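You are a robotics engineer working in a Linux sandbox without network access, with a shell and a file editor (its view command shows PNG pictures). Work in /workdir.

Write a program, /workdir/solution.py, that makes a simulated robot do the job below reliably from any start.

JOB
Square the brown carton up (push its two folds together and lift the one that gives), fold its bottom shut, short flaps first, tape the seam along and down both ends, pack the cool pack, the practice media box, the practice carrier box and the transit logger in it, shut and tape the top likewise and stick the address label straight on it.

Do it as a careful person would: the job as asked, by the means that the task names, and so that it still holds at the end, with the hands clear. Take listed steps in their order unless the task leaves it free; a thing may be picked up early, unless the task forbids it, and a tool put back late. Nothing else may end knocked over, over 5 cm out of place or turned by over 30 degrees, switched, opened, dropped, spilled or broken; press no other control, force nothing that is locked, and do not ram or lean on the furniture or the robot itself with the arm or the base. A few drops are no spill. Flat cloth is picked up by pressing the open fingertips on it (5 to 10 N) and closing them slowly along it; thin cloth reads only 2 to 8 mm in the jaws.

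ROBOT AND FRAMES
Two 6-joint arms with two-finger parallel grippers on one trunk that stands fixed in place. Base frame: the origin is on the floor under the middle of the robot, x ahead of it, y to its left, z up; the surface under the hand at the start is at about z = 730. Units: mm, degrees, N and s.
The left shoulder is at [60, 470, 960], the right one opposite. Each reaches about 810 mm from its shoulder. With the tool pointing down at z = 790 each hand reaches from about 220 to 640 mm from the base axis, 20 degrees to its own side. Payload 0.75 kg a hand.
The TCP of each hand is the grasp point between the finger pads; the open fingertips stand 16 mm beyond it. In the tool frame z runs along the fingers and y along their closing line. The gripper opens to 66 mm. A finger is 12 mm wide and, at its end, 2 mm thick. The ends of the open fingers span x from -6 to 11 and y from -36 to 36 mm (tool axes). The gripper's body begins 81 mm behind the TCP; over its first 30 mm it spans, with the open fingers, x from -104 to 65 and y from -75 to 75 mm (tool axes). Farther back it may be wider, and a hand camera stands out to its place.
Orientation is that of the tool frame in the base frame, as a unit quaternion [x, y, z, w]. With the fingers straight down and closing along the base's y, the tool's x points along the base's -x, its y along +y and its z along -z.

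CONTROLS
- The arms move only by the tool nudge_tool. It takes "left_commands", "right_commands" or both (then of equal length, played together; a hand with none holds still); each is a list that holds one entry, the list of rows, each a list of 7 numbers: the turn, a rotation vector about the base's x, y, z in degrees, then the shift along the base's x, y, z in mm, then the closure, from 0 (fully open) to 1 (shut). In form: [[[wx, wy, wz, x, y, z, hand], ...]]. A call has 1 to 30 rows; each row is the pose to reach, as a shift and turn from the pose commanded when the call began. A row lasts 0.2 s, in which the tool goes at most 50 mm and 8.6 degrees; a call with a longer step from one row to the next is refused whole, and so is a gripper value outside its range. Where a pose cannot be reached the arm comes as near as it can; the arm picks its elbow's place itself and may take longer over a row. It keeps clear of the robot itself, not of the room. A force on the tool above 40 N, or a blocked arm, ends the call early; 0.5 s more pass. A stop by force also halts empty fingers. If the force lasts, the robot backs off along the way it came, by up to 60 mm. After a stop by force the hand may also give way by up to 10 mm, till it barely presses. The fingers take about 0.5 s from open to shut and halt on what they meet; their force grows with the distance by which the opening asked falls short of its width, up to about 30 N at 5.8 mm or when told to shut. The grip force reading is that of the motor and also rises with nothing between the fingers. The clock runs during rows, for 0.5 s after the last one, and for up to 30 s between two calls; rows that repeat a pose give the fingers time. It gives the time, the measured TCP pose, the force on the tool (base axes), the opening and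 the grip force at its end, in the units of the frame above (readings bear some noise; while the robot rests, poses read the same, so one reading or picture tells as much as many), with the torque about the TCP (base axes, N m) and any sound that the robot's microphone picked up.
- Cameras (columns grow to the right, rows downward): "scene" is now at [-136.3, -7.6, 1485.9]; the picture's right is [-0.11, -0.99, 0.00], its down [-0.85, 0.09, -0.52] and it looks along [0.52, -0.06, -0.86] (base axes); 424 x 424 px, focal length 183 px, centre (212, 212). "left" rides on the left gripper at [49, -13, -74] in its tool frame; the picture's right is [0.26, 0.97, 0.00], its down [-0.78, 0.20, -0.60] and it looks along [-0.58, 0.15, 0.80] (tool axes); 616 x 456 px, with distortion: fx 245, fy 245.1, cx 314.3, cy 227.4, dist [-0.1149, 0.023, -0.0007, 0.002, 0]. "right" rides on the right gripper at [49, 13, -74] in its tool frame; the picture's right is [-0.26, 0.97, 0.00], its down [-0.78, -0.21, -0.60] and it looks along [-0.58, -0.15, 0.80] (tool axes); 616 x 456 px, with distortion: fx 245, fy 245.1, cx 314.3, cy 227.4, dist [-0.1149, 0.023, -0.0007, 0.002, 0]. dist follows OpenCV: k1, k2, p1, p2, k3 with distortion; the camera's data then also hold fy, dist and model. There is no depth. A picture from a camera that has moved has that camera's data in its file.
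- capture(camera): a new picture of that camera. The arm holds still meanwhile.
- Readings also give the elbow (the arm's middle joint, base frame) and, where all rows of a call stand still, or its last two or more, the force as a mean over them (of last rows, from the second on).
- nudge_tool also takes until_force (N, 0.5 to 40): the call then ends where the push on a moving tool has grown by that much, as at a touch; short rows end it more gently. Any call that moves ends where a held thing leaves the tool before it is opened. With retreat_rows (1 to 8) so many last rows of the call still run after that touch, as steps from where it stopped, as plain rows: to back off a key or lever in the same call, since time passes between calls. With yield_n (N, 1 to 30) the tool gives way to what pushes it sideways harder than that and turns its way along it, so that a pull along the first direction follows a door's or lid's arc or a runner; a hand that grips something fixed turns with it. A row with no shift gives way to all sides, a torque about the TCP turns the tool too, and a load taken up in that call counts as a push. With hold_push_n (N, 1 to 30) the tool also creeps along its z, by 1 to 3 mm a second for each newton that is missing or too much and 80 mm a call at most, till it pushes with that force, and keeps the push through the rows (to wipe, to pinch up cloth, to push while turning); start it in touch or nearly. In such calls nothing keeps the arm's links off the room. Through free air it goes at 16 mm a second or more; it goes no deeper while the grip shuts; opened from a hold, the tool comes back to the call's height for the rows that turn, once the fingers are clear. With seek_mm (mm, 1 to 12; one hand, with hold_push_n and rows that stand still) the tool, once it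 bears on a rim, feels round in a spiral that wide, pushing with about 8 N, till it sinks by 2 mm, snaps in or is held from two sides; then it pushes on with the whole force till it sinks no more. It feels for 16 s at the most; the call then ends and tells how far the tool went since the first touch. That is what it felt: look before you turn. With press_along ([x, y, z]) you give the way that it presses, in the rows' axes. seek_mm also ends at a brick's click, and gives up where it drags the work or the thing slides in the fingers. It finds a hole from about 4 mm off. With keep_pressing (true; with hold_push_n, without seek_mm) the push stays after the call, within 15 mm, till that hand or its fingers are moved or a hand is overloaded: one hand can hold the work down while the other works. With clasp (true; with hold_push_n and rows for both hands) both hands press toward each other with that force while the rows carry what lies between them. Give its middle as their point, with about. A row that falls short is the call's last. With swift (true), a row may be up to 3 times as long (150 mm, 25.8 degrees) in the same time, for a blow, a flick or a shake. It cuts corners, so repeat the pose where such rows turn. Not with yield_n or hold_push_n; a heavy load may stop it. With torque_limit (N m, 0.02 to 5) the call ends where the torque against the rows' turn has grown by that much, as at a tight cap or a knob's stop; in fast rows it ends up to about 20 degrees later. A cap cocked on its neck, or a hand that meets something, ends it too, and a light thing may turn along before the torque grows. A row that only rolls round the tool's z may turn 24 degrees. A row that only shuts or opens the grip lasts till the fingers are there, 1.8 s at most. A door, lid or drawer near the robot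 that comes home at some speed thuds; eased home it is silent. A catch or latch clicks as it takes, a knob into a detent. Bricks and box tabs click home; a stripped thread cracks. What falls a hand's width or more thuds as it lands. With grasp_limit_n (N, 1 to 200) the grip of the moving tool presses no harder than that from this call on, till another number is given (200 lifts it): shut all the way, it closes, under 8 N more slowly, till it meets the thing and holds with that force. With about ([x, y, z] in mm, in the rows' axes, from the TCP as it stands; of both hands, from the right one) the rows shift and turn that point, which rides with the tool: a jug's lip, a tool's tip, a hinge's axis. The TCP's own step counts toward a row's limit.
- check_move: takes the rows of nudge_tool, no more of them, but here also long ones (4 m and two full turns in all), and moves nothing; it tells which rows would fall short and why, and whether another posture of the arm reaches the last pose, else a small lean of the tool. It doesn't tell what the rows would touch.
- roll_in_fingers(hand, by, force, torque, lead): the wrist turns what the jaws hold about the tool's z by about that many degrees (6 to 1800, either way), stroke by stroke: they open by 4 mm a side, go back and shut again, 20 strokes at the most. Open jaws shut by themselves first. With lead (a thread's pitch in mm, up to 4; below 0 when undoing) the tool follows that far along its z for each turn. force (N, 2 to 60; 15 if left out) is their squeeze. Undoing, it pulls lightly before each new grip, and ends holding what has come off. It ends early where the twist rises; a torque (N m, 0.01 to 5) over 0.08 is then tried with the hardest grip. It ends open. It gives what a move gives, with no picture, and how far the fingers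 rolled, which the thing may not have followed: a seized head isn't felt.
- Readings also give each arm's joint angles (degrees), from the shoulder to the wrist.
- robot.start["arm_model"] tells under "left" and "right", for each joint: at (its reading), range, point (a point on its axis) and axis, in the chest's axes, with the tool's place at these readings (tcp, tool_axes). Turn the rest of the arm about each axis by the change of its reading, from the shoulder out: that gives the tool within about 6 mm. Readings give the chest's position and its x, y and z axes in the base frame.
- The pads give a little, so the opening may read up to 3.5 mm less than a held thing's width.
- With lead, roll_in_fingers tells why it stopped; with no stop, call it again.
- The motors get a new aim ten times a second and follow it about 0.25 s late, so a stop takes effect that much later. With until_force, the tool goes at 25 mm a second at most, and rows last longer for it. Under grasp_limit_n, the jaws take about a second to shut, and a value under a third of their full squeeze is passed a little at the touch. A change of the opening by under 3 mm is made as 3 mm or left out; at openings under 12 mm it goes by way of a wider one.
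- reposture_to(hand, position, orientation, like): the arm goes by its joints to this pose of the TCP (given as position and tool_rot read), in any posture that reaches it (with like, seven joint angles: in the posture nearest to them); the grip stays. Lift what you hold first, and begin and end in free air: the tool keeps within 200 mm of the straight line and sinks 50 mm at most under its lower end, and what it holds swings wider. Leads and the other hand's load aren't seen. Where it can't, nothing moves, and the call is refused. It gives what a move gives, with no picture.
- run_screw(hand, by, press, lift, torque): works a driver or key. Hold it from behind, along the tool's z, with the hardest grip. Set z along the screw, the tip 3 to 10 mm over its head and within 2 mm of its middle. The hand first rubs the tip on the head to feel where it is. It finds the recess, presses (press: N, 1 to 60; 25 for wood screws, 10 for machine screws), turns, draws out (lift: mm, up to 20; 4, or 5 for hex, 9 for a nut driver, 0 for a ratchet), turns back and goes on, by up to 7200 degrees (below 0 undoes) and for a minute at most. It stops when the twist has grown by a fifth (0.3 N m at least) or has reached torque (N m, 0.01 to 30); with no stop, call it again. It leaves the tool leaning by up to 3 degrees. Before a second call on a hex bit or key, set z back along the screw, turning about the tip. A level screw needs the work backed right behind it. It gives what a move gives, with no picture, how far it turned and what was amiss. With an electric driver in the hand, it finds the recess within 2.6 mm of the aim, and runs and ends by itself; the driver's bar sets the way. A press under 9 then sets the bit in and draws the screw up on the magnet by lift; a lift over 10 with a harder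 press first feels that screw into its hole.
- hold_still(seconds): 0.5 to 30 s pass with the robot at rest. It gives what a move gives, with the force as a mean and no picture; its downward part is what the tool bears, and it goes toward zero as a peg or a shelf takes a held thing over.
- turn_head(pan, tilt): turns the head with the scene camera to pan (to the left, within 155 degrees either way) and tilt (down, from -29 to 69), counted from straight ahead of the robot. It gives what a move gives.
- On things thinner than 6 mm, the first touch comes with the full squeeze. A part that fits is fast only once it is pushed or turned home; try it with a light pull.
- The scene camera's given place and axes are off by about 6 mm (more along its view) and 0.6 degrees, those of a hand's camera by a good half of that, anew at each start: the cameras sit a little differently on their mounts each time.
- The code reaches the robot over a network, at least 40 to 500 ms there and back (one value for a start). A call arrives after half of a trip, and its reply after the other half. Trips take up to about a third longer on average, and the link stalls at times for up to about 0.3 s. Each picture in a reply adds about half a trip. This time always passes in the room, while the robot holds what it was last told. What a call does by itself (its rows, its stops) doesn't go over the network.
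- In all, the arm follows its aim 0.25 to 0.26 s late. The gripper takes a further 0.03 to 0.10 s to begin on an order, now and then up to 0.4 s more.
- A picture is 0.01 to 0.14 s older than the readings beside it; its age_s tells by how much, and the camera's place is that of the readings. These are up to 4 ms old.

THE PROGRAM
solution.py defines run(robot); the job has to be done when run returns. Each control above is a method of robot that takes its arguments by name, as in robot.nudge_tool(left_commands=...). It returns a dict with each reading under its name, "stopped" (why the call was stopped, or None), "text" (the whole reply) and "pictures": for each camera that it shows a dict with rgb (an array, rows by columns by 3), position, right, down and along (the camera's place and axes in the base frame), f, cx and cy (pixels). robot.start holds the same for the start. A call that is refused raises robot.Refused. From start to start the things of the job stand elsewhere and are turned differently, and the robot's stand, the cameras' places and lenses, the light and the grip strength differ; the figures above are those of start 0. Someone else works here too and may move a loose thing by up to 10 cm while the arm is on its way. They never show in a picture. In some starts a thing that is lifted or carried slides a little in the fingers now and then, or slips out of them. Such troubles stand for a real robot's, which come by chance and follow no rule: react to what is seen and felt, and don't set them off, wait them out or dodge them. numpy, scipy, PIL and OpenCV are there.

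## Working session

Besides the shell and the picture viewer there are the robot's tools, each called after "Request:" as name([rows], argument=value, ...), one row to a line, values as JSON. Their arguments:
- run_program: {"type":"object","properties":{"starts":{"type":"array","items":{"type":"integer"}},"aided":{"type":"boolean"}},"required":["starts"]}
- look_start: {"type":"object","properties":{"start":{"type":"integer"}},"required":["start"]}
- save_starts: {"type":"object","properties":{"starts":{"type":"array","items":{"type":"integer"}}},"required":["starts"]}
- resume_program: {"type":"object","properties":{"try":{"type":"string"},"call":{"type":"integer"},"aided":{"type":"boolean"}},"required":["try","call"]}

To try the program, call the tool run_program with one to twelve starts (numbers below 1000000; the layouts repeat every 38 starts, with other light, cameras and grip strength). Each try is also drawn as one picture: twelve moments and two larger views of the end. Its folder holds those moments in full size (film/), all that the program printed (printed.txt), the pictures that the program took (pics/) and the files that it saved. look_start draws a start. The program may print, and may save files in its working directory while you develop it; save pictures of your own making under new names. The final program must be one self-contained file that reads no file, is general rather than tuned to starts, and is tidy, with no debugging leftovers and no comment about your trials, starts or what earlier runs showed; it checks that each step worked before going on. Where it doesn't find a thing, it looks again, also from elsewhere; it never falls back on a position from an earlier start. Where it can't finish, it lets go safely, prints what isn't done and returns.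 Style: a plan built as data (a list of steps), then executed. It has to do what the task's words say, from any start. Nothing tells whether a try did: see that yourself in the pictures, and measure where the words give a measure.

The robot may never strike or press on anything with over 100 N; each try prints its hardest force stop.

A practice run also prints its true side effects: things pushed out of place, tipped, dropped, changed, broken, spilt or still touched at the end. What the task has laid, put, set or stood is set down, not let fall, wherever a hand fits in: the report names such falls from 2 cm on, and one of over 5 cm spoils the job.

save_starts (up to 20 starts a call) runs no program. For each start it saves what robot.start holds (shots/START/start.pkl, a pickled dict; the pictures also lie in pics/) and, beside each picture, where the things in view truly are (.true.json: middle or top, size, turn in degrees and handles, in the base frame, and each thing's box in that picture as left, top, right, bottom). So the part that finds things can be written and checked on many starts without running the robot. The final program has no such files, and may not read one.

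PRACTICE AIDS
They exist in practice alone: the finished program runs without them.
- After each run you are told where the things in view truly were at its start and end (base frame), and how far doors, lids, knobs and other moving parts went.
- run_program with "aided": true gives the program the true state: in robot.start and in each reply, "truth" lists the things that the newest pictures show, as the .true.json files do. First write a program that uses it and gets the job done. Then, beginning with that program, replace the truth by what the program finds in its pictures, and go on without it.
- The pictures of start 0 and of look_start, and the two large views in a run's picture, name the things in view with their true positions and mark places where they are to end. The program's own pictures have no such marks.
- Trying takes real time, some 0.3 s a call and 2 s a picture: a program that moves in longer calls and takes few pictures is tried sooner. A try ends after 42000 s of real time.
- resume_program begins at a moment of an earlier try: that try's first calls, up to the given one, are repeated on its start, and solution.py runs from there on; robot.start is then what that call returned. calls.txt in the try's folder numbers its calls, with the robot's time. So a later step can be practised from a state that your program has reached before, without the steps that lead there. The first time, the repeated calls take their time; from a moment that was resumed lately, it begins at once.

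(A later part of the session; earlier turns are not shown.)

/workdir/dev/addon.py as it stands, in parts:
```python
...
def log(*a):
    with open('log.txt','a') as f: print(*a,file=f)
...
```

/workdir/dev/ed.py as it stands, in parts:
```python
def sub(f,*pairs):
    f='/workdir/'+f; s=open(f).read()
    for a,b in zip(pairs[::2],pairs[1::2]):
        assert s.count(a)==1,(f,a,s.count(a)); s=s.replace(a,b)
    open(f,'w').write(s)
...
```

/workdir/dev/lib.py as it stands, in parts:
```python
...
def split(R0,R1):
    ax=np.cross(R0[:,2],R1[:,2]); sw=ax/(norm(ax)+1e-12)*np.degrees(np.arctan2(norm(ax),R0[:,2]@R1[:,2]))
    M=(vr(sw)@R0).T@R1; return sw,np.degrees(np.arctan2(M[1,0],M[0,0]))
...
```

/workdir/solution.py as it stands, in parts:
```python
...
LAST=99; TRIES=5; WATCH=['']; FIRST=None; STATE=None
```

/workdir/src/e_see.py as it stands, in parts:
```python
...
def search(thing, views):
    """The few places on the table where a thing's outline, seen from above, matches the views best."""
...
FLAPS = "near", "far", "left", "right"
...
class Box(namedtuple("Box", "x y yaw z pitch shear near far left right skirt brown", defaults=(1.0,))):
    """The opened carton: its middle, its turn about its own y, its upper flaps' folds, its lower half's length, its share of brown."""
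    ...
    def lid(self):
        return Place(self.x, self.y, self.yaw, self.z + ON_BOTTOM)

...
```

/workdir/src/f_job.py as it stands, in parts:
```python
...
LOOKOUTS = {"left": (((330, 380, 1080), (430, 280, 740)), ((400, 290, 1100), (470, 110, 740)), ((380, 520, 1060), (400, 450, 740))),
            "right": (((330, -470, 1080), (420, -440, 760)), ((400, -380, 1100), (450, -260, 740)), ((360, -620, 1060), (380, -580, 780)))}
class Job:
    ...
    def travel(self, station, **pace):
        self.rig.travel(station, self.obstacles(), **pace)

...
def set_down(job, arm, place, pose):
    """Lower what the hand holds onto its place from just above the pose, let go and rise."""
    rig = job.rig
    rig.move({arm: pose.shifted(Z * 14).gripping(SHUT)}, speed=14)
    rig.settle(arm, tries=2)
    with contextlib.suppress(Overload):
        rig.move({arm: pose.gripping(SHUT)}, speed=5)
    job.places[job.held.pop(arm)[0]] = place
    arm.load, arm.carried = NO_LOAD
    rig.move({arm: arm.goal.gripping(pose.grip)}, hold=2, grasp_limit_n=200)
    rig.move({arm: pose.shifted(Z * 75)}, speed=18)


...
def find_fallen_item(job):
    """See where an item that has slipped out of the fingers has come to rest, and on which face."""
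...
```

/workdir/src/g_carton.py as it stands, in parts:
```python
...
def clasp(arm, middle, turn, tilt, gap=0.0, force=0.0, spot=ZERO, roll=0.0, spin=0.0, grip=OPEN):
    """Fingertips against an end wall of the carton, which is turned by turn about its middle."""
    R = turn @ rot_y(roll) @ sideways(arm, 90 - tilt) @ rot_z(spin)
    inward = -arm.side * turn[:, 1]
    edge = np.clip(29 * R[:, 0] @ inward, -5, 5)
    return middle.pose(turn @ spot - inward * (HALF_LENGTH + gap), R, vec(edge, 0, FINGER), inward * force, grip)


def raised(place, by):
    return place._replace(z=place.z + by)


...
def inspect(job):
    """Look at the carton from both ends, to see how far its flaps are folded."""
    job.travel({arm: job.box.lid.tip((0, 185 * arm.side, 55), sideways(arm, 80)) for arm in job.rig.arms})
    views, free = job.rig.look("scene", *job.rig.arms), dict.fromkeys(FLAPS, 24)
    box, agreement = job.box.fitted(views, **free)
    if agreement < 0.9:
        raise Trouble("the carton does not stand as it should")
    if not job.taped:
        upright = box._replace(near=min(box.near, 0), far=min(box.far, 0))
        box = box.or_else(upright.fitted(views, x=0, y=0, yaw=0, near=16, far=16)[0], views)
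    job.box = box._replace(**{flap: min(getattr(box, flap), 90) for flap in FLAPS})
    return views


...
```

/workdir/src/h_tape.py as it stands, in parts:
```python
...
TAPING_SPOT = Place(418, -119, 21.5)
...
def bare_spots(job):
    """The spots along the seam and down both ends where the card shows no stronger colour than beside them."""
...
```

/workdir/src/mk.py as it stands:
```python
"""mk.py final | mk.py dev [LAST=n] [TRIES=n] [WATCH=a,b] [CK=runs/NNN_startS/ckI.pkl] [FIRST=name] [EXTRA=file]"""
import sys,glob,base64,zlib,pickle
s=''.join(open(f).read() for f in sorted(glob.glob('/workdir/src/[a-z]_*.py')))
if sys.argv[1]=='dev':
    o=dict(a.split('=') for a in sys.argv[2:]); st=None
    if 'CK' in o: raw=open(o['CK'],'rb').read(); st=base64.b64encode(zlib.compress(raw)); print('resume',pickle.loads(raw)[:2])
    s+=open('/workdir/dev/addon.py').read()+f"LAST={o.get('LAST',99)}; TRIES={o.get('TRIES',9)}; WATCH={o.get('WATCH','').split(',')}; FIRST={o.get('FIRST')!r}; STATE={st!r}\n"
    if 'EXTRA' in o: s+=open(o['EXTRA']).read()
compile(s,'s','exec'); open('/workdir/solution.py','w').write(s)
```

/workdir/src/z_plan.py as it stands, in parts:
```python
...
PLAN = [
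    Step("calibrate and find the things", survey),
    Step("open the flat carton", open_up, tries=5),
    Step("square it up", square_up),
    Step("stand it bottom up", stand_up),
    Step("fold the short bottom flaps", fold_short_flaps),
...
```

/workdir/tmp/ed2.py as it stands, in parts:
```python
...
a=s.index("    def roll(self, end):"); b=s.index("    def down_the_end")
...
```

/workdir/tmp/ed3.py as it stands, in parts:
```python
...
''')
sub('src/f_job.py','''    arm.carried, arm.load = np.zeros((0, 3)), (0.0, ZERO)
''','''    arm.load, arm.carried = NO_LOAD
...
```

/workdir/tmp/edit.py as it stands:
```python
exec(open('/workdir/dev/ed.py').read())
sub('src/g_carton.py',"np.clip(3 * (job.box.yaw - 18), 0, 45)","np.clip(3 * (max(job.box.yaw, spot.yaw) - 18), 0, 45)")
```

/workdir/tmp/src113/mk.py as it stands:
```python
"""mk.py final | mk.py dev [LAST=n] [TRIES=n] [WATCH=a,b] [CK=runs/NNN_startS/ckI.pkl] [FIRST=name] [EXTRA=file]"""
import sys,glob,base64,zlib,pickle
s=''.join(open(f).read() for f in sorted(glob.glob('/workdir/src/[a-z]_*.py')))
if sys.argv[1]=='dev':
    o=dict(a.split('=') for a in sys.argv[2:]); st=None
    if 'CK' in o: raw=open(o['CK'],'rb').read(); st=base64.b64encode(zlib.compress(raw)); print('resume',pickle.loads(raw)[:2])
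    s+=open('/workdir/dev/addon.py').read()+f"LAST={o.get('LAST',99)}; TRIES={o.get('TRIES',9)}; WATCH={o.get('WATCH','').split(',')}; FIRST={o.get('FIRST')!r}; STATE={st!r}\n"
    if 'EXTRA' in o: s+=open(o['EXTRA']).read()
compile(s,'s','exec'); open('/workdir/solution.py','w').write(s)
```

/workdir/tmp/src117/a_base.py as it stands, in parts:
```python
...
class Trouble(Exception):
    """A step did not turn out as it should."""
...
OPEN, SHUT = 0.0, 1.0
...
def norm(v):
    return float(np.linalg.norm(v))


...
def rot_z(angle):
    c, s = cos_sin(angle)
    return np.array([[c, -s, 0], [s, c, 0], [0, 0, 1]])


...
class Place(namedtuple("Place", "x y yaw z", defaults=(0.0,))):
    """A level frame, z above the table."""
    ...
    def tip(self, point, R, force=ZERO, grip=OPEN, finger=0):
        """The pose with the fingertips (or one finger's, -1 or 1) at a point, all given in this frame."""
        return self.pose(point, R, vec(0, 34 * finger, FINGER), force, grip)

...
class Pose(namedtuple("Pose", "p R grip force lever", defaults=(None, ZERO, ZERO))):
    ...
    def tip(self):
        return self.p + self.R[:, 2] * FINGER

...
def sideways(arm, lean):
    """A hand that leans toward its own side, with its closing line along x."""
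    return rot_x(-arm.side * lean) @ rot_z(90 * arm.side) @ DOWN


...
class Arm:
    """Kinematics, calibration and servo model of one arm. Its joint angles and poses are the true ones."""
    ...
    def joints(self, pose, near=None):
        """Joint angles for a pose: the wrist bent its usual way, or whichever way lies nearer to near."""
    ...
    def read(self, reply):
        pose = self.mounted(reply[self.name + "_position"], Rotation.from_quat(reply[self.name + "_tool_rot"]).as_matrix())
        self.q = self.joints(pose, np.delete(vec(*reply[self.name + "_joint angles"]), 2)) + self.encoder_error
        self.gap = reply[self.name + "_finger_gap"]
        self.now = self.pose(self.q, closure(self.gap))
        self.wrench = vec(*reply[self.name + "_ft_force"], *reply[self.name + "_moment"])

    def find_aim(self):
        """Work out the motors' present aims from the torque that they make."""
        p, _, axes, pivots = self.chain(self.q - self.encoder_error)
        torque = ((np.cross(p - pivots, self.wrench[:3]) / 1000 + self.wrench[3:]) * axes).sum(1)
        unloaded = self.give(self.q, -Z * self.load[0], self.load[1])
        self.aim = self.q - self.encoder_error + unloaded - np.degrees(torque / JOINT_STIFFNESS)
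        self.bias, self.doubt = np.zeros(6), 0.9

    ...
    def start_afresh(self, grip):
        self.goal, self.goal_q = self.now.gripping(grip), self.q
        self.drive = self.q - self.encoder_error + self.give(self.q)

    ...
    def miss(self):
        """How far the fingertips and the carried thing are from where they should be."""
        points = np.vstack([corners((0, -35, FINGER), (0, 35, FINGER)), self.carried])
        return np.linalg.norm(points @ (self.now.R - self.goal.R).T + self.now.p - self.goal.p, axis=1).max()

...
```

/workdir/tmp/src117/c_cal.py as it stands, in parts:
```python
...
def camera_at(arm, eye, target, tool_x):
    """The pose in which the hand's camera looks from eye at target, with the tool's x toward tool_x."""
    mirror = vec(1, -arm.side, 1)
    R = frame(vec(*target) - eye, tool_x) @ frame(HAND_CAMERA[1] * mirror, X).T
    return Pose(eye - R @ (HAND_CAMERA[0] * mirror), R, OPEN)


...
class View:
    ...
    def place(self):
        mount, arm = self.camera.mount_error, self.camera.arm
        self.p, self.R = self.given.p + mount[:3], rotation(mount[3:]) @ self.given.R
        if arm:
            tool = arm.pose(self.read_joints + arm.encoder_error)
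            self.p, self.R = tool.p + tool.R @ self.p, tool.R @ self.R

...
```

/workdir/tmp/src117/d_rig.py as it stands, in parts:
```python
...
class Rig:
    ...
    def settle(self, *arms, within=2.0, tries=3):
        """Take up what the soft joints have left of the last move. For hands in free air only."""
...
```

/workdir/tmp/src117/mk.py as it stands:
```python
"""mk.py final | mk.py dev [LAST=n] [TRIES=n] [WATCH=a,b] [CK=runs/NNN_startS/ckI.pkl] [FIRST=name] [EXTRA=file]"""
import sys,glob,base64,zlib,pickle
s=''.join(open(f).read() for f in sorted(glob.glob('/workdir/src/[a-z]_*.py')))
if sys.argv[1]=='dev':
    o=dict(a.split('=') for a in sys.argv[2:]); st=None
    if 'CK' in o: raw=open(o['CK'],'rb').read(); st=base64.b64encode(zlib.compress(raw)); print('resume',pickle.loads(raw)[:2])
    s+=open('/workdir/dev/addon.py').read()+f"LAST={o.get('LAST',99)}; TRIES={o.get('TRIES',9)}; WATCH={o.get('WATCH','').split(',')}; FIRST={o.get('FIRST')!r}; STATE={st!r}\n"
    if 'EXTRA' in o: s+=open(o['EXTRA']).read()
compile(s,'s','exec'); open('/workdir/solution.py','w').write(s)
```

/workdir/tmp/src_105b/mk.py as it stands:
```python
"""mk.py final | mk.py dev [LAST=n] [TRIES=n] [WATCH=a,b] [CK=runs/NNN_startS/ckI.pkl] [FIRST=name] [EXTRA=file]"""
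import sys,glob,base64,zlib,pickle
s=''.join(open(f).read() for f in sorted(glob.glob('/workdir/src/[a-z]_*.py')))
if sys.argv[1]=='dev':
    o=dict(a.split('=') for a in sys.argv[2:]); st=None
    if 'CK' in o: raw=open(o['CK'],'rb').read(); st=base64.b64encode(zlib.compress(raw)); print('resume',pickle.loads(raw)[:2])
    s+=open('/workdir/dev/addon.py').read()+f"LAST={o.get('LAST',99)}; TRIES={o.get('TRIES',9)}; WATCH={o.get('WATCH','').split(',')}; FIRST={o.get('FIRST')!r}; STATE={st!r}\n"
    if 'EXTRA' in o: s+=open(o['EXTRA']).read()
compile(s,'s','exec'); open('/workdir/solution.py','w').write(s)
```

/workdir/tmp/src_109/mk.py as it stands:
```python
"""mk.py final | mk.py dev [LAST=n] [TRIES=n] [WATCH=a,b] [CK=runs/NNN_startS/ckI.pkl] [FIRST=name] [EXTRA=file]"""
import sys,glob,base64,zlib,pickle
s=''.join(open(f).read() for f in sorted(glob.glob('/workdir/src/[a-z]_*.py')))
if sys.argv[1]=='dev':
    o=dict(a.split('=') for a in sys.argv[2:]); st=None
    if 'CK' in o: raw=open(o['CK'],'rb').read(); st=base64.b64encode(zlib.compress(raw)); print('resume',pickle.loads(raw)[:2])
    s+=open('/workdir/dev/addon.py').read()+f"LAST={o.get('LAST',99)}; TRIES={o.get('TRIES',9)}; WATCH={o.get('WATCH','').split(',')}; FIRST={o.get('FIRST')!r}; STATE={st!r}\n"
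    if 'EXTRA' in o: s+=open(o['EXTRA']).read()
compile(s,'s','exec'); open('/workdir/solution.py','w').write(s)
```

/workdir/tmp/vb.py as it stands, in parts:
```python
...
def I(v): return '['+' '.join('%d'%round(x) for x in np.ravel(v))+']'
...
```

```bash
cd /workdir && cat > tmp/mkx.py <<'E'
import base64,zlib
S={k:base64.b64encode(zlib.compress(open(f'/workdir/runs/117_start{k}/ck{i}.pkl','rb').read())) for k,i in ((199,11),(190,13),(201,7))}
open('/workdir/tmp/x.py','w').write(f'''
STATES={S!r}
_run=run
def run(robot):
    global STATE,FIRST,LAST
    c=robot.start['clock']; k=min((199,574),(190,658),(201,CLOCK201),key=lambda a:abs(a[1]-c))[0]; STATE=STATES[k]; i={{199:12,190:14,201:8}}[k]; FIRST=PLAN[i].name; step=PLAN[i]; done=[]
    if k==201: LAST=10
    if k==190: LAST=14
    def action(job,*a):
        if not done:
            done.append(1); job.rig.read(SPY.hold_still(seconds=.5))
            for arm in job.rig.arms: arm.find_aim(); arm.start_afresh(OPEN)
            if k==201:
                job.box=job.box._replace(x=423,y=-117,yaw=21,**dict.fromkeys(FLAPS,90)); job.taped=True; log('gaps',all(bare_spots(job) for _ in range(2))); job.box=job.box._replace(**dict.fromkeys(FLAPS,90))
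            else:
                job.fallen=a[0]; job.places[a[0]]=Place(515,215,279) if k==199 else Place(529,303,208); find_fallen_item(job); it=job.items[a[0].name]; log('found',it.width,job.places[it]); job.attempt=1
        step.action(job,*a)
    PLAN[i]=step._replace(action=action); _run(robot)
'''.replace('CLOCK201',[l.split()[1] for l in open('/workdir/runs/117_start201/calls.txt') if l.startswith('403 ')][0]))
E
python3 tmp/mkx.py; grep -o "(201,[0-9.]*)" tmp/x.py; python3 src/mk.py dev TRIES=5 EXTRA=tmp/x.py
```

```text
(201,704.4)
```

Request:
resume_program(try="117_start199", call=404, aided=true)

```text
start 199: the program ran to its end; ended at 1086 s after 356 calls; force stops 0; side effects: none; picture: runs/118_start199/film.png
truly, at the start (base frame, mm): brown carton middle [435.0, -31.0, 732.0], turned -120.0 degrees; cool pack middle [320.0, 210.0, 742.0], turned -83.0 degrees; brown carton inside top [396.0, -8.0, 808.0], turned -120.0 degrees; practice media box middle [487.0, 405.0, 749.0], turned -81.0 degrees; practice carrier box middle [431.0, 213.0, 743.0], turned -57.0 degrees; transit logger middle [633.0, 275.0, 739.0], turned -65.0 degrees; address label middle [419.0, -577.0, 806.0], turned -114.0 degrees; brown carton back wall middle [360.0, -160.0, 741.0], turned to 178.0 degrees (shut 90.0, open 0.0); brown carton back top flap middle [437.0, -205.0, 741.0], turned to 0.0 degrees (shut 90.0, open 0.0); brown carton back bottom flap middle [283.0, -116.0, 741.0], turned to 0.0 degrees (shut 90.0, open 0.0); brown carton front top flap middle [512.0, -75.0, 732.0], turned to 0.0 degrees (shut 90.0, open 0.0); brown carton left wall middle [453.0, 0.0, 738.0], turned to 2.0 degrees (shut 90.0, open 0.0); brown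 carton front bottom flap middle [358.0, 14.0, 732.0], turned to 0.0 degrees (shut 90.0, open 0.0); brown carton left top flap middle [526.0, -43.0, 738.0], turned to 0.0 degrees (shut 90.0, open 0.0); brown carton left bottom flap middle [379.0, 42.0, 738.0], turned to 0.0 degrees (shut 90.0, open 0.0); blue tape gun middle [473.0, -366.0, 759.0], turned 24.0 degrees
truly, at the end (base frame, mm): brown carton middle [488.0, -87.0, 782.0], turned -69.0 degrees; address label middle [411.0, -123.0, 835.0], turned 21.0 degrees; label feeder middle [443.0, -588.0, 767.0], turned -114.0 degrees; blue tape gun middle [475.0, -370.0, 759.0], turned 23.0 degrees; brown carton right top flap middle [444.0, -187.0, 829.0], turned to 90.0 degrees (shut 90.0, open 0.0); brown carton right wall middle [459.0, -222.0, 782.0], turned to 87.4 degrees (shut 90.0, open 0.0); brown carton back top flap middle [383.0, -135.0, 833.0], turned to 90.3 degrees (shut 90.0, open 0.0); brown carton back wall middle [348.0, -149.0, 782.0], turned to 92.6 degrees (shut 90.0, open 0.0); brown carton front top flap middle [453.0, -101.0, 833.0], turned to 90.3 degrees (shut 90.0, open 0.0); brown carton left wall middle [377.0, -14.0, 782.0], turned to 87.4 degrees (shut 90.0, open 0.0); brown carton left top flap middle [392.0, -49.0, 829.0], turned to 90.0 degrees (shut 90.0, open 0.0)
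truly, parts that move: brown carton back wall turns from 90 (shut) to 0 (open) degrees: 178 at the start, 45 to 178 on the way, 92.6 at the end; brown carton back top flap turns from 90 (shut) to 0 (open) degrees: 0 at the start, -30.7 to 90.3 on the way, 90.3 at the end; brown carton back bottom flap turns from 90 (shut) to 0 (open) degrees: 0 at the start, 0 to 90.3 on the way, 90 at the end; brown carton front top flap turns from 90 (shut) to 0 (open) degrees: 0 at the start, -41.1 to 90.3 on the way, 90.3 at the end; brown carton left wall turns from 90 (shut) to 0 (open) degrees: 2 at the start, 2 to 135 on the way, 87.4 at the end; brown carton front bottom flap turns from 90 (shut) to 0 (open) degrees: 0 at the start, 0 to 90.3 on the way, 90 at the end; brown carton left top flap turns from 90 (shut) to 0 (open) degrees: 0 at the start, 0 to 109.5 on the way, 90 at the end; brown carton left bottom flap turns from 90 (shut) to 0 (open) degrees: 0 at the start, 0 to 108.4 on the way, 89.7 at the end
```

Request:
resume_program(try="117_start190", call=473, aided=true)

```text
start 190: the program ran to its end; ended at 776 s after 92 calls; force stops 2, the hardest at 46 N; side effects: none; picture: runs/119_start190/film.png
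truly, at the start (base frame, mm): cool pack middle [496.0, 266.0, 742.0], turned -81.0 degrees; brown carton inside top [454.0, 56.0, 808.0], turned -122.0 degrees; practice media box middle [362.0, 320.0, 749.0], turned 135.0 degrees; practice carrier box middle [357.0, 445.0, 743.0], turned -161.0 degrees; transit logger middle [515.0, 377.0, 739.0], turned 26.0 degrees; address label middle [343.0, -519.0, 806.0], turned -62.0 degrees; brown carton left bottom flap middle [439.0, 107.0, 738.0], turned to 0.0 degrees (shut 90.0, open 0.0); brown carton back bottom flap middle [337.0, -47.0, 741.0], turned to 0.0 degrees (shut 90.0, open 0.0); brown carton front bottom flap middle [417.0, 79.0, 732.0], turned to 0.0 degrees (shut 90.0, open 0.0); brown carton back wall middle [412.0, -95.0, 741.0], turned to 178.0 degrees (shut 90.0, open 0.0); brown carton left wall middle [511.0, 61.0, 738.0], turned to 2.0 degrees (shut 90.0, open 0.0); brown carton back top flap middle [487.0, -142.0, 741.0], turned to 0.0 degrees (shut 90.0, open 0.0); brown carton front top flap middle [567.0, -16.0, 732.0], turned to 0.0 degrees (shut 90.0, open 0.0); brown carton left top flap middle [583.0, 16.0, 738.0], turned to 0.0 degrees (shut 90.0, open 0.0); carton leaflet middle [777.0, 63.0, 863.0], turned -96.0 degrees; blue tape gun middle [487.0, -341.0, 759.0], turned 5.0 degrees
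truly, at the end (base frame, mm): brown carton middle [441.0, 11.0, 782.0], turned -85.0 degrees; practice media box middle [368.0, -54.0, 756.0], turned 95.0 degrees; practice carrier box middle [360.0, 50.0, 774.0], turned 95.0 degrees; transit logger middle [368.0, -49.0, 784.0], turned 95.0 degrees; address label middle [343.0, -519.0, 806.0], turned -62.0 degrees; brown carton right top flap middle [374.0, -110.0, 867.0], turned to 0.1 degrees (shut 90.0, open 0.0); brown carton back top flap middle [280.0, -9.0, 870.0], turned to -11.9 degrees (shut 90.0, open 0.0); brown carton right wall middle [374.0, -110.0, 782.0], turned to 87.5 degrees (shut 90.0, open 0.0); brown carton front top flap middle [452.0, 12.0, 869.0], turned to -18.0 degrees (shut 90.0, open 0.0); brown carton left top flap middle [355.0, 113.0, 867.0], turned to 0.7 degrees (shut 90.0, open 0.0); brown carton right bottom flap middle [369.0, -72.0, 735.0], turned to 89.7 degrees (shut 90.0, open 0.0); brown carton back wall middle [288.0, -8.0, 782.0], turned to 92.5 degrees (shut 90.0, open 0.0); blue tape gun middle [496.0, -341.0, 759.0], turned 4.0 degrees; brown carton left wall middle [355.0, 113.0, 782.0], turned to 87.5 degrees (shut 90.0, open 0.0); brown carton front bottom flap middle [402.0, 8.0, 732.0], turned to 90.1 degrees (shut 90.0, open 0.0); brown carton left bottom flap middle [360.0, 75.0, 735.0], turned to 89.7 degrees (shut 90.0, open 0.0)
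truly, parts that move: brown carton left bottom flap turns from 90 (shut) to 0 (open) degrees: 0 at the start, -0.1 to 108.1 on the way, 89.7 at the end; brown carton back bottom flap turns from 90 (shut) to 0 (open) degrees: 0 at the start, 0 to 90.3 on the way, 90.2 at the end; brown carton front bottom flap turns from 90 (shut) to 0 (open) degrees: 0 at the start, 0 to 90.3 on the way, 90.1 at the end; brown carton back wall turns from 90 (shut) to 0 (open) degrees: 178 at the start, 45 to 178 on the way, 92.5 at the end; brown carton left wall turns from 90 (shut) to 0 (open) degrees: 2 at the start, 2 to 135 on the way, 87.5 at the end; brown carton back top flap turns from 90 (shut) to 0 (open) degrees: 0 at the start, -30.7 to 4.2 on the way, -11.9 at the end; brown carton front top flap turns from 90 (shut) to 0 (open) degrees: 0 at the start, -41.7 to 3.3 on the way, -18 at the end; brown carton left top flap turns from 90 (shut) to 0 (open) degrees: 0 at the start, 0 to 0.7 on the way, 0.7 at the end
pack the transit logger: stopped in row 1 (left hand): the force on the tool passed its limit at 46 N
```

Request:
resume_program(try="117_start201", call=403, aided=true)

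```text
start 201: the program ran to its end; ended at 957 s after 137 calls; force stops 0; side effects: none; picture: runs/120_start201/film.png
truly, at the start (base frame, mm): brown carton middle [478.0, 42.0, 732.0], turned -100.0 degrees; cool pack middle [552.0, 251.0, 742.0], turned -129.0 degrees; brown carton inside top [434.0, 50.0, 808.0], turned -100.0 degrees; practice media box middle [282.0, 371.0, 749.0], turned 99.0 degrees; practice carrier box middle [327.0, 278.0, 743.0], turned -9.0 degrees; transit logger middle [401.0, 369.0, 739.0], turned -120.0 degrees; address label middle [375.0, -485.0, 806.0], turned -90.0 degrees; brown carton back bottom flap middle [364.0, -90.0, 741.0], turned to 0.0 degrees (shut 90.0, open 0.0); brown carton front bottom flap middle [391.0, 57.0, 732.0], turned to 0.0 degrees (shut 90.0, open 0.0); brown carton left bottom flap middle [401.0, 91.0, 738.0], turned to 0.0 degrees (shut 90.0, open 0.0); brown carton back wall middle [452.0, -106.0, 741.0], turned to 178.0 degrees (shut 90.0, open 0.0); brown carton left wall middle [484.0, 76.0, 738.0], turned to 2.0 degrees (shut 90.0, open 0.0); brown carton back top flap middle [539.0, -121.0, 741.0], turned to 0.0 degrees (shut 90.0, open 0.0); brown carton front top flap middle [565.0, 26.0, 732.0], turned to 0.0 degrees (shut 90.0, open 0.0); brown carton left top flap middle [568.0, 61.0, 738.0], turned to 0.0 degrees (shut 90.0, open 0.0); blue tape gun middle [444.0, -341.0, 759.0], turned 10.0 degrees
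truly, at the end (base frame, mm): brown carton middle [435.0, 21.0, 782.0], turned -87.0 degrees; cool pack middle [558.0, 260.0, 742.0], turned -130.0 degrees; practice media box middle [571.0, 368.0, 749.0], turned 0.0 degrees; practice carrier box middle [450.0, 282.0, 743.0], turned 89.0 degrees; address label middle [375.0, -485.0, 806.0], turned -90.0 degrees; brown carton left top flap middle [352.0, 126.0, 867.0], turned to 1.2 degrees (shut 90.0, open 0.0); brown carton right top flap middle [365.0, -96.0, 867.0], turned to -0.0 degrees (shut 90.0, open 0.0); brown carton left wall middle [352.0, 127.0, 782.0], turned to 88.6 degrees (shut 90.0, open 0.0); brown carton right wall middle [364.0, -96.0, 782.0], turned to 88.6 degrees (shut 90.0, open 0.0); brown carton left bottom flap middle [355.0, 89.0, 736.0], turned to 89.9 degrees (shut 90.0, open 0.0); brown carton right bottom flap middle [361.0, -58.0, 736.0], turned to 89.9 degrees (shut 90.0, open 0.0); brown carton front top flap middle [446.0, 22.0, 870.0], turned to -16.9 degrees (shut 90.0, open 0.0); brown carton back top flap middle [273.0, 9.0, 870.0], turned to -12.5 degrees (shut 90.0, open 0.0); blue tape gun middle [447.0, -345.0, 759.0], turned 9.0 degrees; brown carton back wall middle [282.0, 9.0, 782.0], turned to 91.4 degrees (shut 90.0, open 0.0); brown carton front bottom flap middle [397.0, 19.0, 732.0], turned to 90.0 degrees (shut 90.0, open 0.0)
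truly, parts that move: brown carton back bottom flap turns from 90 (shut) to 0 (open) degrees: 0 at the start, 0 to 90.3 on the way, 90.2 at the end; brown carton front bottom flap turns from 90 (shut) to 0 (open) degrees: 0 at the start, 0 to 90.3 on the way, 90 at the end; brown carton left bottom flap turns from 90 (shut) to 0 (open) degrees: 0 at the start, 0 to 108.6 on the way, 89.9 at the end; brown carton back wall turns from 90 (shut) to 0 (open) degrees: 178 at the start, 45 to 178 on the way, 91.4 at the end; brown carton left wall turns from 90 (shut) to 0 (open) degrees: 2 at the start, 2 to 135 on the way, 88.6 at the end; brown carton back top flap turns from 90 (shut) to 0 (open) degrees: 0 at the start, -31 to 3.2 on the way, -12.5 at the end; brown carton front top flap turns from 90 (shut) to 0 (open) degrees: 0 at the start, -39 to 2.8 on the way, -16.9 at the end; brown carton left top flap turns from 90 (shut) to 0 (open) degrees: 0 at the start, 0 to 2.1 on the way, 1.2 at the end
bring the carton back if it has shifted: stopped in row 22 (right hand): the arm was blocked
letting go: stopped in row 18 (right hand): the arm was blocked
bring the carton back if it has shifted: a pose was out of reach
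turn the carton over: a pose was out of reach
letting go: a pose was out of reach
```

```bash
cd /workdir && sed -E 's/ r\[.*//; s/b\[[^]]*\]//' runs/119_start190/log.txt | cut -c1-130 | head -44; echo; sed -E 's/b\[[^]]*\]//g' runs/120_start201/log.txt | cut -c1-165 | head -75
```

```text
== 14 pack the transit logger call 453 clock 0 09:16:39
455 661 t look_around:996 l[76 229 174]e[1 -3 3]
458 663 t look_around:996 l[66 487 126]e[1 -1 2]
461 665 t look_around:996 l[23 344 147]e[-2 0 -1]
found 40 Place(x=694.75, y=416.5, yaw=203.5, z=0.0)
  find transit logger [695 416 204] T[692 415 -156 9 0]
466 672 t pick:1131 l[691 416 84]e[1 2 2]g58
  find transit logger [694 415 204] T[692 415 -156 9 0]
469 674 m pick:1131 l[689 414 40]e[0 1 0]g58
  find transit logger [695 415 203] T[692 415 -156 9 0]
471 674 s pick:1131 l[689 414 40]e[0 1 0]g58
472 676 m pick:1131 l[693 411 14]e[3 -1 6]g58
  find transit logger [695 415 203] T[692 415 -156 9 0]
476 677 s pick:1131 l[694 411 13]e[4 -2 6]g57
477 680 m pick:1133 l[691 418 12]e[1 5 4]g42
478 681 m pick:1139 l[685 417 68]e[-5 4 -15]g42
480 689 t put_in:1244 l[0 -49 124]e[0 1 -4]g41
  box [364 18 5 52] s4 [-5 -15 1 -3] 0.97 T[363 15 5 52] p-90 r0 s-3 fb90 lb89 rb89 bt-11 ft-18
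483 690 m put_in:1246 l[2 -47 79]e[2 1 -3]g41
486 693 s put_in:1247 l[0 -48 80]e[0 0 -2]g41
487 694 m put_in:1248 l[-1 -47 -24]e[-1 0 4]g41
488 696 m set_down:1152 l[2 -54 -53]e[2 -7 22]g40
  STOP 490 stopped in row 1 (left hand): the force on the tool passed its limit at 46 N (the readings are from after the stop); th
!! stopped in row 1 (left hand): the force on the tool passed its limit at 46 N
492 700 m let_go:2185 l[3 -56 -53]e[0 0 0]g39
493 701 m let_go:2186 l[0 -44 -23]e[-2 1 -1]g39
494 703 m let_go:2187 l[2 -19 67]e[-2 1 -1]g39
497 719 t let_go:2192 l[358 370 -24]e[1 3 6]g39
498 720 m set_down:1152 l[353 370 -86]e[-4 2 -4]g39
500 722 s set_down:1153 l[358 366 -81]e[1 -1 0]g39
501 723 m set_down:1155 l[360 366 -89]e[3 -1 7]g40
502 724 m set_down:1158 l[360 366 -89]e[4 -1 6]g58
503 726 m set_down:1159 l[354 367 -25]e[-2 -1 -5]g59
504 731 t let_go:2194 l[17 346 144]e[-2 0 -4]
  box [364 8 7 52] s2 [-5 -15 1 -3] 0.98 T[366 9 5 52] p-90 r0 s-3 fb90 lb89 bt-11 ft-18
508 737 t inspect:1501 l[-2 184 54]e[-2 -1 -3]
  box [365 8 5 52] s2 [-11 -15 -2 0] 0.98 T[366 9 6 52] p-90 r-0 s-3 fb90 lb89 rb89 bt-11 ft-18
  box [365 8 5 52] s2 [-12 -15 -2 0] 0.98 T[366 9 6 52] p-90 r-0 s-3 fb90 lb89 rb89 bt-11 ft-18
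  find transit logger [695 410 203] T[694 410 -156 9 0]
514 742 t pick:1131 l[690 407 83]e[0 0 1]g58
  find transit logger [696 410 203] T[694 410 -156 9 0]
517 744 m pick:1131 l[690 408 38]e[-1 0 -2]g58
  find transit logger [696 410 204] T[694 410 -156 9 0]
520 744 s pick:1131 l[692 407 41]e[1 -1 1]g58

== 8 bring the carton back if it has shifted call 223 clock 0 09:33:04
225 707 t inspect:1501 l[10 189 52]e[10 4 -5] r[-4 -173 56]e[-4 12 -1]  
  box [457 -125 36 126] s-2 [89 90 85 114] 0.98 T[458 -124 36 126] p90 r0 s-2 bb90 fb90 lb90 rb90
  bare [(-113.5, -12), (-113.5, -22)]
230 723 t inspect:1501 l[-1 186 54]e[-1 1 -3] r[-26 -167 50]e[-1 1 -4]  
  box [457 -123 37 126] s-2 [87 87 87 90] 0.98 T[458 -124 36 126] p90 r0 s-2 bb90 fb90 lb90 rb90
  bare []
gaps False
  STOP 234 stopped in row 22 (right hand): the arm was blocked; the commanded pose is now the measured one
!! stopped in row 22 (right hand): the arm was blocked
236 733 m let_go:2185 l[132 332 53]e[2 1 -3] r[2 -179 114]e[0 -18 11]  
  SHORT 237 right hand arm can: row 4 (row 4: the arm is stretched; short by 7.0 mm and 0.0 degrees)
239 737 m let_go:2186 l[114 344 84]e[-4 1 1] r[-14 -192 128]e[-12 -7 8]  
240 739 m let_go:2187 l[128 362 84]e[-5 -1 2] r[-29 -212 127]e[-11 -8 7]  
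  STOP 241 stopped in row 18 (right hand): the arm was blocked; the commanded pose is now the measured one
243 746 m let_go:2185 l[209 450 71]e[0 0 -1] r[-103 -347 84]e[6 -2 7]  
244 748 m let_go:2186 l[203 446 105]e[0 1 0] r[-108 -333 109]e[-10 5 2]  
245 749 m let_go:2187 l[220 464 105]e[2 -1 1] r[-118 -357 111]e[-5 1 4]  
246 753 t let_go:2194 l[216 450 73]e[2 0 -1] r[-285 -218 88]e[9 0 15]  
  box [457 -127 35 126] s4 [90 90 90 90] 0.98 T[458 -124 36 126] p90 r-0 s-2 bb90 fb90 lb90 rb90
250 760 t inspect:1501 l[8 187 56]e[8 2 -1] r[-23 -172 55]e[-3 -1 0]  
  box [457 -125 38 126] s4 [87 87 89 85] 0.97 T[458 -124 36 126] p90 r0 s-2 bb90 fb90 lb90 rb90
  SHORT 254 right hand arm can: row 5 (row 5: joint 5 at its end (1 is at the shoulder); short by 26.0 mm and 3.0 degrees)
!! a pose was out of reach
256 767 m let_go:2185 l[17 213 221]e[2 -1 -3] r[-38 -164 140]e[1 4 -1]  
257 769 m let_go:2186 l[17 237 223]e[2 -1 -5] r[-51 -177 149]e[-10 14 -6]  
258 770 m let_go:2187 l[42 257 222]e[10 0 -6] r[-58 -197 148]e[-2 14 -7]  
259 776 t let_go:2194 l[225 445 67]e[2 -2 -7] r[-296 -206 76]e[1 5 3]  
  box [457 -125 34 126] s3 [87 87 89 85] 0.98 T[458 -124 36 126] p90 r-0 s-2 bb90 fb90 lb90 rb90
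263 784 t inspect:1501 l[17 186 57]e[17 1 0] r[-17 -175 54]e[-2 0 -2]  
  box [456 -123 39 126] s3 [87 89 93 87] 0.98 T[458 -124 36 126] p90 r0 s-2 bb90 fb90 lb90 rb90
268 798 t slide_box:1459 l[-13 168 30]e[-2 -2 3] r[9 -172 31]e[-1 0 -7]  
  box [456 -127 39 126] s3 [87 89 90 87] 0.96 T[458 -124 36 126] p90 r0 s-2 bb90 fb90 lb90 rb90
272 801 m slide_box:1459 l[-11 135 -42]e[-1 -2 1] r[7 -137 -35]e[-1 2 -3]  
  box [456 -125 36 126] s3 [87 89 90 87] 0.96 T[458 -124 36 126] p90 r0 s-2 bb90 fb90 lb90 rb90
277 805 s slide_box:1459 l[-18 135 -46]e[0 1 -2] r[13 -142 -33]e[-1 -1 -1]  
278 807 m slide_box:1461 l[-8 115 -39]e[0 1 5] r[7 -114 -29]e[1 3 4]  
279 810 m slide_box:1462 l[-8 142 -39]e[-1 2 1] r[-49 -84 -24]e[0 4 5]  
280 811 m slide_box:1463 l[-7 142 -39]e[0 2 5] r[-49 -84 -27]e[0 4 5]  
281 814 m slide_box:1464 l[2 198 25]e[-1 4 -1] r[-60 -144 41]e[0 -2 3]  
  box [424 -113 30 126] s3 [87 89 90 87] 0.98 T[426 -110 27 126] p90 r0 s-2 bb90 fb90 lb90 rb90
== 9 turn the carton over call 285 clock 817 09:34:42
287 829 t turn_over:1481 l[11 189 22]e[19 4 -3] r[5 -185 29]e[0 -1 4]g0  
  box [426 -117 26 126] s3 [87 89 90 87] 0.98 T[426 -110 27 126] p90 r0 s-2 bb90 fb90 lb90 rb90
  SHORT 291 left hand  rm can: row 26 (row 26: the arm would meet the robot's body; short by 5.0 mm and 2.0 degrees)
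  SHORT 293 left hand  rm can: row 1 (row 1: the arm would meet the robot's body; short by 11.0 mm and 4.0 degrees)
  SHORT 295 left hand  rm can: row 1 (row 1: the arm would meet the robot's body; short by 11.0 mm and 5.0 degrees)
  SHORT 297 left hand  rm can: row 1 (row 1: the arm would meet the robot's body; short by 12.0 mm and 5.0 degrees)
  SHORT 299 left hand  rm can: row 1 (row 1: the arm would meet the robot's body; short by 12.0 mm and 5.0 degrees)
  SHORT 301 left hand  rm can: row 1 (row 1: the arm would meet the robot's body; short by 12.0 mm and 5.0 degrees)
  SHORT 303 left hand  rm can: row 1 (row 1: the arm would meet the robot's body; short by 12.0 mm and 5.0 degrees)
  SHORT 305 left hand  rm can: row 1 (row 1: the arm would meet the robot's body; short by 12.0 mm and 5.0 degrees)
  SHORT 307 left hand  rm can: row 1 (row 1: the arm would meet the robot's body; short by 11.0 mm and 5.0 degrees)
  SHORT 309 left hand  rm can: row 1 (row 1: the arm would meet the robot's body; short by 11.0 mm and 5.0 degrees)
  SHORT 311 left hand  rm can: row 1 (row 1: the arm would meet the robot's body; short by 11.0 mm and 5.0 degrees)
!! a pose was out of reach
  SHORT 313 left hand  rm can: row 1 (row 1: the arm would meet the robot's body; short by 6.0 mm and 1.0 degrees)
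  SHORT 315 left hand  rm can: row 1 (row 1: the arm would meet the robot's body; short by 4.0 mm and 1.0 degrees)
316 868 m let_go:2185 l[41 434 -129]e[0 0 0] r[14 -167 10]e[-1 10 -4]g24  
317 870 m let_go:2186 l[31 434 -100]e[-1 5 -2] r[16 -201 25]e[0 0 -3]g24  
318 872 m let_go:2187 l[43 456 -10]e[0 5 -2] r[6 -224 84]e[1 -1 -5]g24  
319 877 t let_go:2194 l[150 468 71]e[-2 6 -3] r[-221 -288 73]e[2 -1 0]  
  box [426 -109 24 126] s1 [87 89 90 87] 0.98 T[426 -110 27 126] p90 r-0 s-2 bb90 fb90 lb90 rb90
323 886 t inspect:1501 l[2 185 56]e[2 0 -1] r[-2 -184 53]e[-2 1 -3]  
  box [426 -109 28 126] s1 [87 89 90 87] 0.98 T[426 -110 27 126] p90 r0 s-2 bb90 fb90 lb90 rb90
328 895 t turn_over:1481 l[-1 186 23]e[0 1 -2] r[0 -184 27]e[-2 1 2]g0  
  box [423 -108 27 126] s1 [87 89 90 87] 0.98 T[426 -110 27 126] p90 r0 s-2 bb90 fb90 lb90 rb90
332 899 m turn_over:1481 l[0 139 -71]e[1 -1 4] r[0 -138 -75]e[-1 2 -1]g0  
  box [425 -110 27 126] s1 [87 89 90 87] 0.98 T[426 -110 27 126] p90 r-0 s-2 bb90 fb90 lb90 rb90
336 902 s turn_over:1481 l[-3 142 -75]e[-1 -1 0] r[1 -137 -76]e[0 -1 -2]g0  
337 904 m turn_over:1484 l[-6 113 -71]e[-5 -2 3] r[1 -117 -77]e[0 -3 -2]g0  
338 909 m turn_over:1485 l[42 243 -22]e[-3 1 -1] r[-42 28 -21]e[2 -2 -1]g0  
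340 920 m turn_over:1486 l[50 242 16]e[3 1 -1] r[-46 34 17]e[1 3 0]g0  
341 924 m turn_over:1487 l[49 241 -93]e[2 0 2] r[-48 34 -94]e[-2 2 1]g0  
342 926 m turn_over:1488 l[51 239 -106]e[4 -2 6] r[-46 32 -107]e[0 0 5]g0  
```

```bash
cd /workdir && sed -n '/^class Arm/,$p' src/a_base.py | sed -n '/def solutions\|def joints/,/def margin/p;/def find_aim/,/def start_afresh/p'; cat > tmp/a.py <<'E'
exec(open('/workdir/tmp/vb.py').read())
L,Rr=Arm('left'),Arm('right')
for b in ((418,-119,21.5),(457,-123,37)):
    box=Box(*b,126,0,0,90,90,90,90,126); m=box.middle; relief=np.clip(3*(max(b[2],21.5)-18),0,45); st=.7*max(relief-12,0)
    for arm,tilt,roll in ((L,16,relief),(Rr,26+st,-st)):
        e=TAPING_SPOT._replace(z=126)
        print(b,arm.name,'inspect',I(arm.joints(box.lid.tip((0,185*arm.side,55),sideways(arm,80)))),'slide',*[I(arm.joints(clasp(arm,raised(mm,70),np.eye(3),tilt,55,0,Z*(33-abs(roll)/2),roll,180))) for mm in (m,e)],'turn',I(arm.joints(clasp(arm,raised(e,100),np.eye(3),14,70,0,Z*-19,0,0 if arm is L else 180))),'park',I(arm.joints(camera_at(arm,*np.array(LOOKOUTS[arm.name][0]),Y*arm.side))))
E
python3 tmp/a.py
```

```text
    def joints(self, pose, near=None):
        """Joint angles for a pose: the wrist bent its usual way, or whichever way lies nearer to near."""
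        s = -self.side
        wrist = (pose.p - pose.R[:, 2] * HAND - self.shoulder) @ self.tilt
        waist = bearing(wrist[1], wrist[0])
        cosine = (wrist @ wrist - UPPER_ARM ** 2 - FOREARM ** 2) / (2 * UPPER_ARM * FOREARM)
        elbow = np.degrees(np.arccos(np.clip(cosine, -1, 0.985)))
        c, n = cos_sin(elbow)
        lean = bearing(np.hypot(*wrist[:2]), wrist[2]) - bearing(FOREARM * n, UPPER_ARM + FOREARM * c)
        M = (self.tilt @ rot_z(waist) @ rot_y(lean + elbow)).T @ pose.R
        bend = np.degrees(np.arccos(np.clip(M[2, 2], -1, 1)))
        ways = [vec(s * waist, lean - ELBOW_KINK, elbow + ELBOW_KINK, s * bearing(w * M[1, 2], w * M[0, 2]),
                    w * bend, s * bearing(w * M[2, 1], -w * M[2, 0])) for w in (1, -1)]
        return ways[0] if near is None else min(ways, key=lambda q: abs(q - near).sum())

    def margin(self, q):
    def find_aim(self):
        """Work out the motors' present aims from the torque that they make."""
        p, _, axes, pivots = self.chain(self.q - self.encoder_error)
        torque = ((np.cross(p - pivots, self.wrench[:3]) / 1000 + self.wrench[3:]) * axes).sum(1)
        unloaded = self.give(self.q, -Z * self.load[0], self.load[1])
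        self.aim = self.q - self.encoder_error + unloaded - np.degrees(torque / JOINT_STIFFNESS)
        self.bias, self.doubt = np.zeros(6), 0.9

    def refine_aim(self):
        """After a long move through free air, what the arm has missed tells where its aim truly is."""
        self.aim = self.aim + self.doubt * np.clip(self.q - self.goal_q - self.bias, -2, 2)
        self.doubt = max(self.doubt / (1 + self.doubt), 0.1)

    def start_afresh(self, grip):
(418, -119, 21.5) left inspect [46 13 130 149 46 19] slide [46 14 125 139 40 -143] [46 14 125 139 40 -143] turn [46 16 130 149 45 18] park [33 -4 109 -19 82 -49]
(418, -119, 21.5) right inspect [-2 41 78 69 105 56] slide [1 34 80 58 96 -121] [1 34 80 58 96 -121] turn [-2 43 79 65 102 -127] park [20 -8 117 -29 80 -55]
(457, -123, 37) left inspect [60 14 127 -169 42 -7] slide [53 21 124 164 44 -125] [41 21 123 129 53 -106] turn [46 16 130 149 45 18] park [33 -4 109 -19 82 -49]
(457, -123, 37) right inspect [3 70 21 77 123 82] slide [6 41 58 46 88 -135] [5 18 99 51 67 -138] turn [-2 43 79 65 102 -127] park [20 -8 117 -29 80 -55]
```

```bash
cd /workdir && cat > tmp/e.py <<'E'
exec(open('dev/ed.py').read())
sub('src/g_carton.py','''    job.travel({arm: job.box.lid.tip((0, 185 * arm.side, 55), sideways(arm, 80)) for arm in job.rig.arms})
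''','''    relief = rot_z(min(24 - job.box.yaw, 0))  # the wrists follow the carton's turn only so far
    job.travel({arm: job.box.lid.tip((0, 185 * arm.side, 55), relief @ sideways(arm, 80)) for arm in job.rig.arms})
''')
sub('src/f_job.py','''speed=14)
    rig.settle(arm, tries=2)
    with contextlib.suppress(Overload):
''','''speed=14)
    if arm.miss() < 14:
        rig.settle(arm, tries=2)
    elif place.z:
        raise Trouble("something is in the way in the carton")
    with contextlib.suppress(Overload):
''')
E
python3 tmp/e.py; sed -i 's/55),sideways(arm,80))/55),rot_z(min(24-box.yaw,0))@sideways(arm,80))/' tmp/a.py; python3 tmp/a.py | cut -c1-60; grep -h "set_down" runs/11[347]_start*/log.txt | awk '$3=="m"' | grep -v roller | python3 -c "
import sys,re,collections,numpy as np
D=collections.defaultdict(list)
for l in sys.stdin:
    m=re.search(r'set_down:(\d+) l\[(.*?)\]e\[(.*?)\]',l); D[m[1]].append(np.linalg.norm(list(map(int,m[3].split()))))
for k,v in sorted(D.items()): print(k,len(v),np.percentile(v,[50,90,99,100]).round())
"; sed -E 's/ r\[.*//; s/b\[[^]]*\]//' runs/119_start190/log.txt | cut -c1-130 | tail -18;  sed -E 's/ r\[.*//; s/b\[[^]]*\]//' runs/118_start199/log.txt | grep -A3 "set_down\|found" | grep "set_down:1152\|found\|set_down:1155" | head -8
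```

```text
(418, -119, 21.5) left inspect [46 13 130 149 46 19] slide [
(418, -119, 21.5) right inspect [-2 41 78 69 105 56] slide [
(457, -123, 37) left inspect [52 15 127 159 43 13] slide [53
(457, -123, 37) right inspect [1 65 32 77 112 79] slide [6 4
1096 70 [2. 4. 6. 6.]
1099 70 [2. 4. 8. 9.]
1102 104 [3. 6. 7. 8.]
1103 104 [4. 7. 8. 8.]
1124 123 [2. 5. 8. 9.]
1127 123 [2. 5. 8. 9.]
1130 175 [3. 5. 7. 9.]
1131 175 [ 4.  7.  9. 10.]
520 744 s pick:1131 l[692 407 41]e[1 -1 1]g58
521 746 m pick:1131 l[694 407 14]e[2 -1 6]g58
  find transit logger [697 410 202] T[694 410 -156 9 0]
525 748 s pick:1131 l[694 407 13]e[3 -1 5]g58
526 750 m pick:1133 l[692 413 11]e[1 6 4]g42
527 752 m pick:1139 l[686 406 71]e[-5 -1 -12]g42
529 759 t put_in:1244 l[-4 -51 124]e[-4 -2 -4]g42
  box [364 12 5 52] s2 [-11 -17 -2 0] 0.98 T[366 9 6 52] p-90 r-0 s-3 fb90 lb89 rb89 bt-11 ft-18
532 761 m put_in:1246 l[-1 -48 80]e[-1 0 -2]g42
535 763 s put_in:1247 l[1 -48 82]e[1 -1 0]g42
536 765 m put_in:1248 l[2 -50 -21]e[2 -3 7]g40
537 767 m set_down:1152 l[2 -56 -53]e[2 -10 22]g40
539 768 s set_down:1153 l[2 -57 -54]e[2 -10 21]g40F[2 -3 37]
  STOP 540 stopped in row 3 (left hand): the force on the tool passed its limit at 41 N (the readings are from after the stop); th
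542 772 m set_down:1158 l[3 -60 -52]e[-1 -1 1]g58
543 773 m set_down:1159 l[-1 -49 -10]e[-1 -2 3]g58
544 774 m put_in:1251 l[-1 -54 132]e[-1 -4 4]g58
== 15 fold the short top flaps call 545 clock 776 09:18:44
found 38 Place(x=449.05, y=262.5, yaw=365.85, z=0.0)
423 610 m set_down:1152 l[1 -48 -65]e[1 -1 0]g37
424 611 m set_down:1155 l[0 -49 -75]e[0 -2 3]g37
447 640 m set_down:1152 l[2 33 -64]e[2 -3 8]g39
450 643 m set_down:1155 l[2 34 -72]e[2 -2 14]g39F[-3 6 32]
472 675 m set_down:1152 l[111 412 -81]e[1 2 0]g41
475 678 m set_down:1155 l[111 411 -92]e[1 0 3]g41
496 708 m set_down:1152 l[0 -48 -19]e[0 -2 2]g39
```

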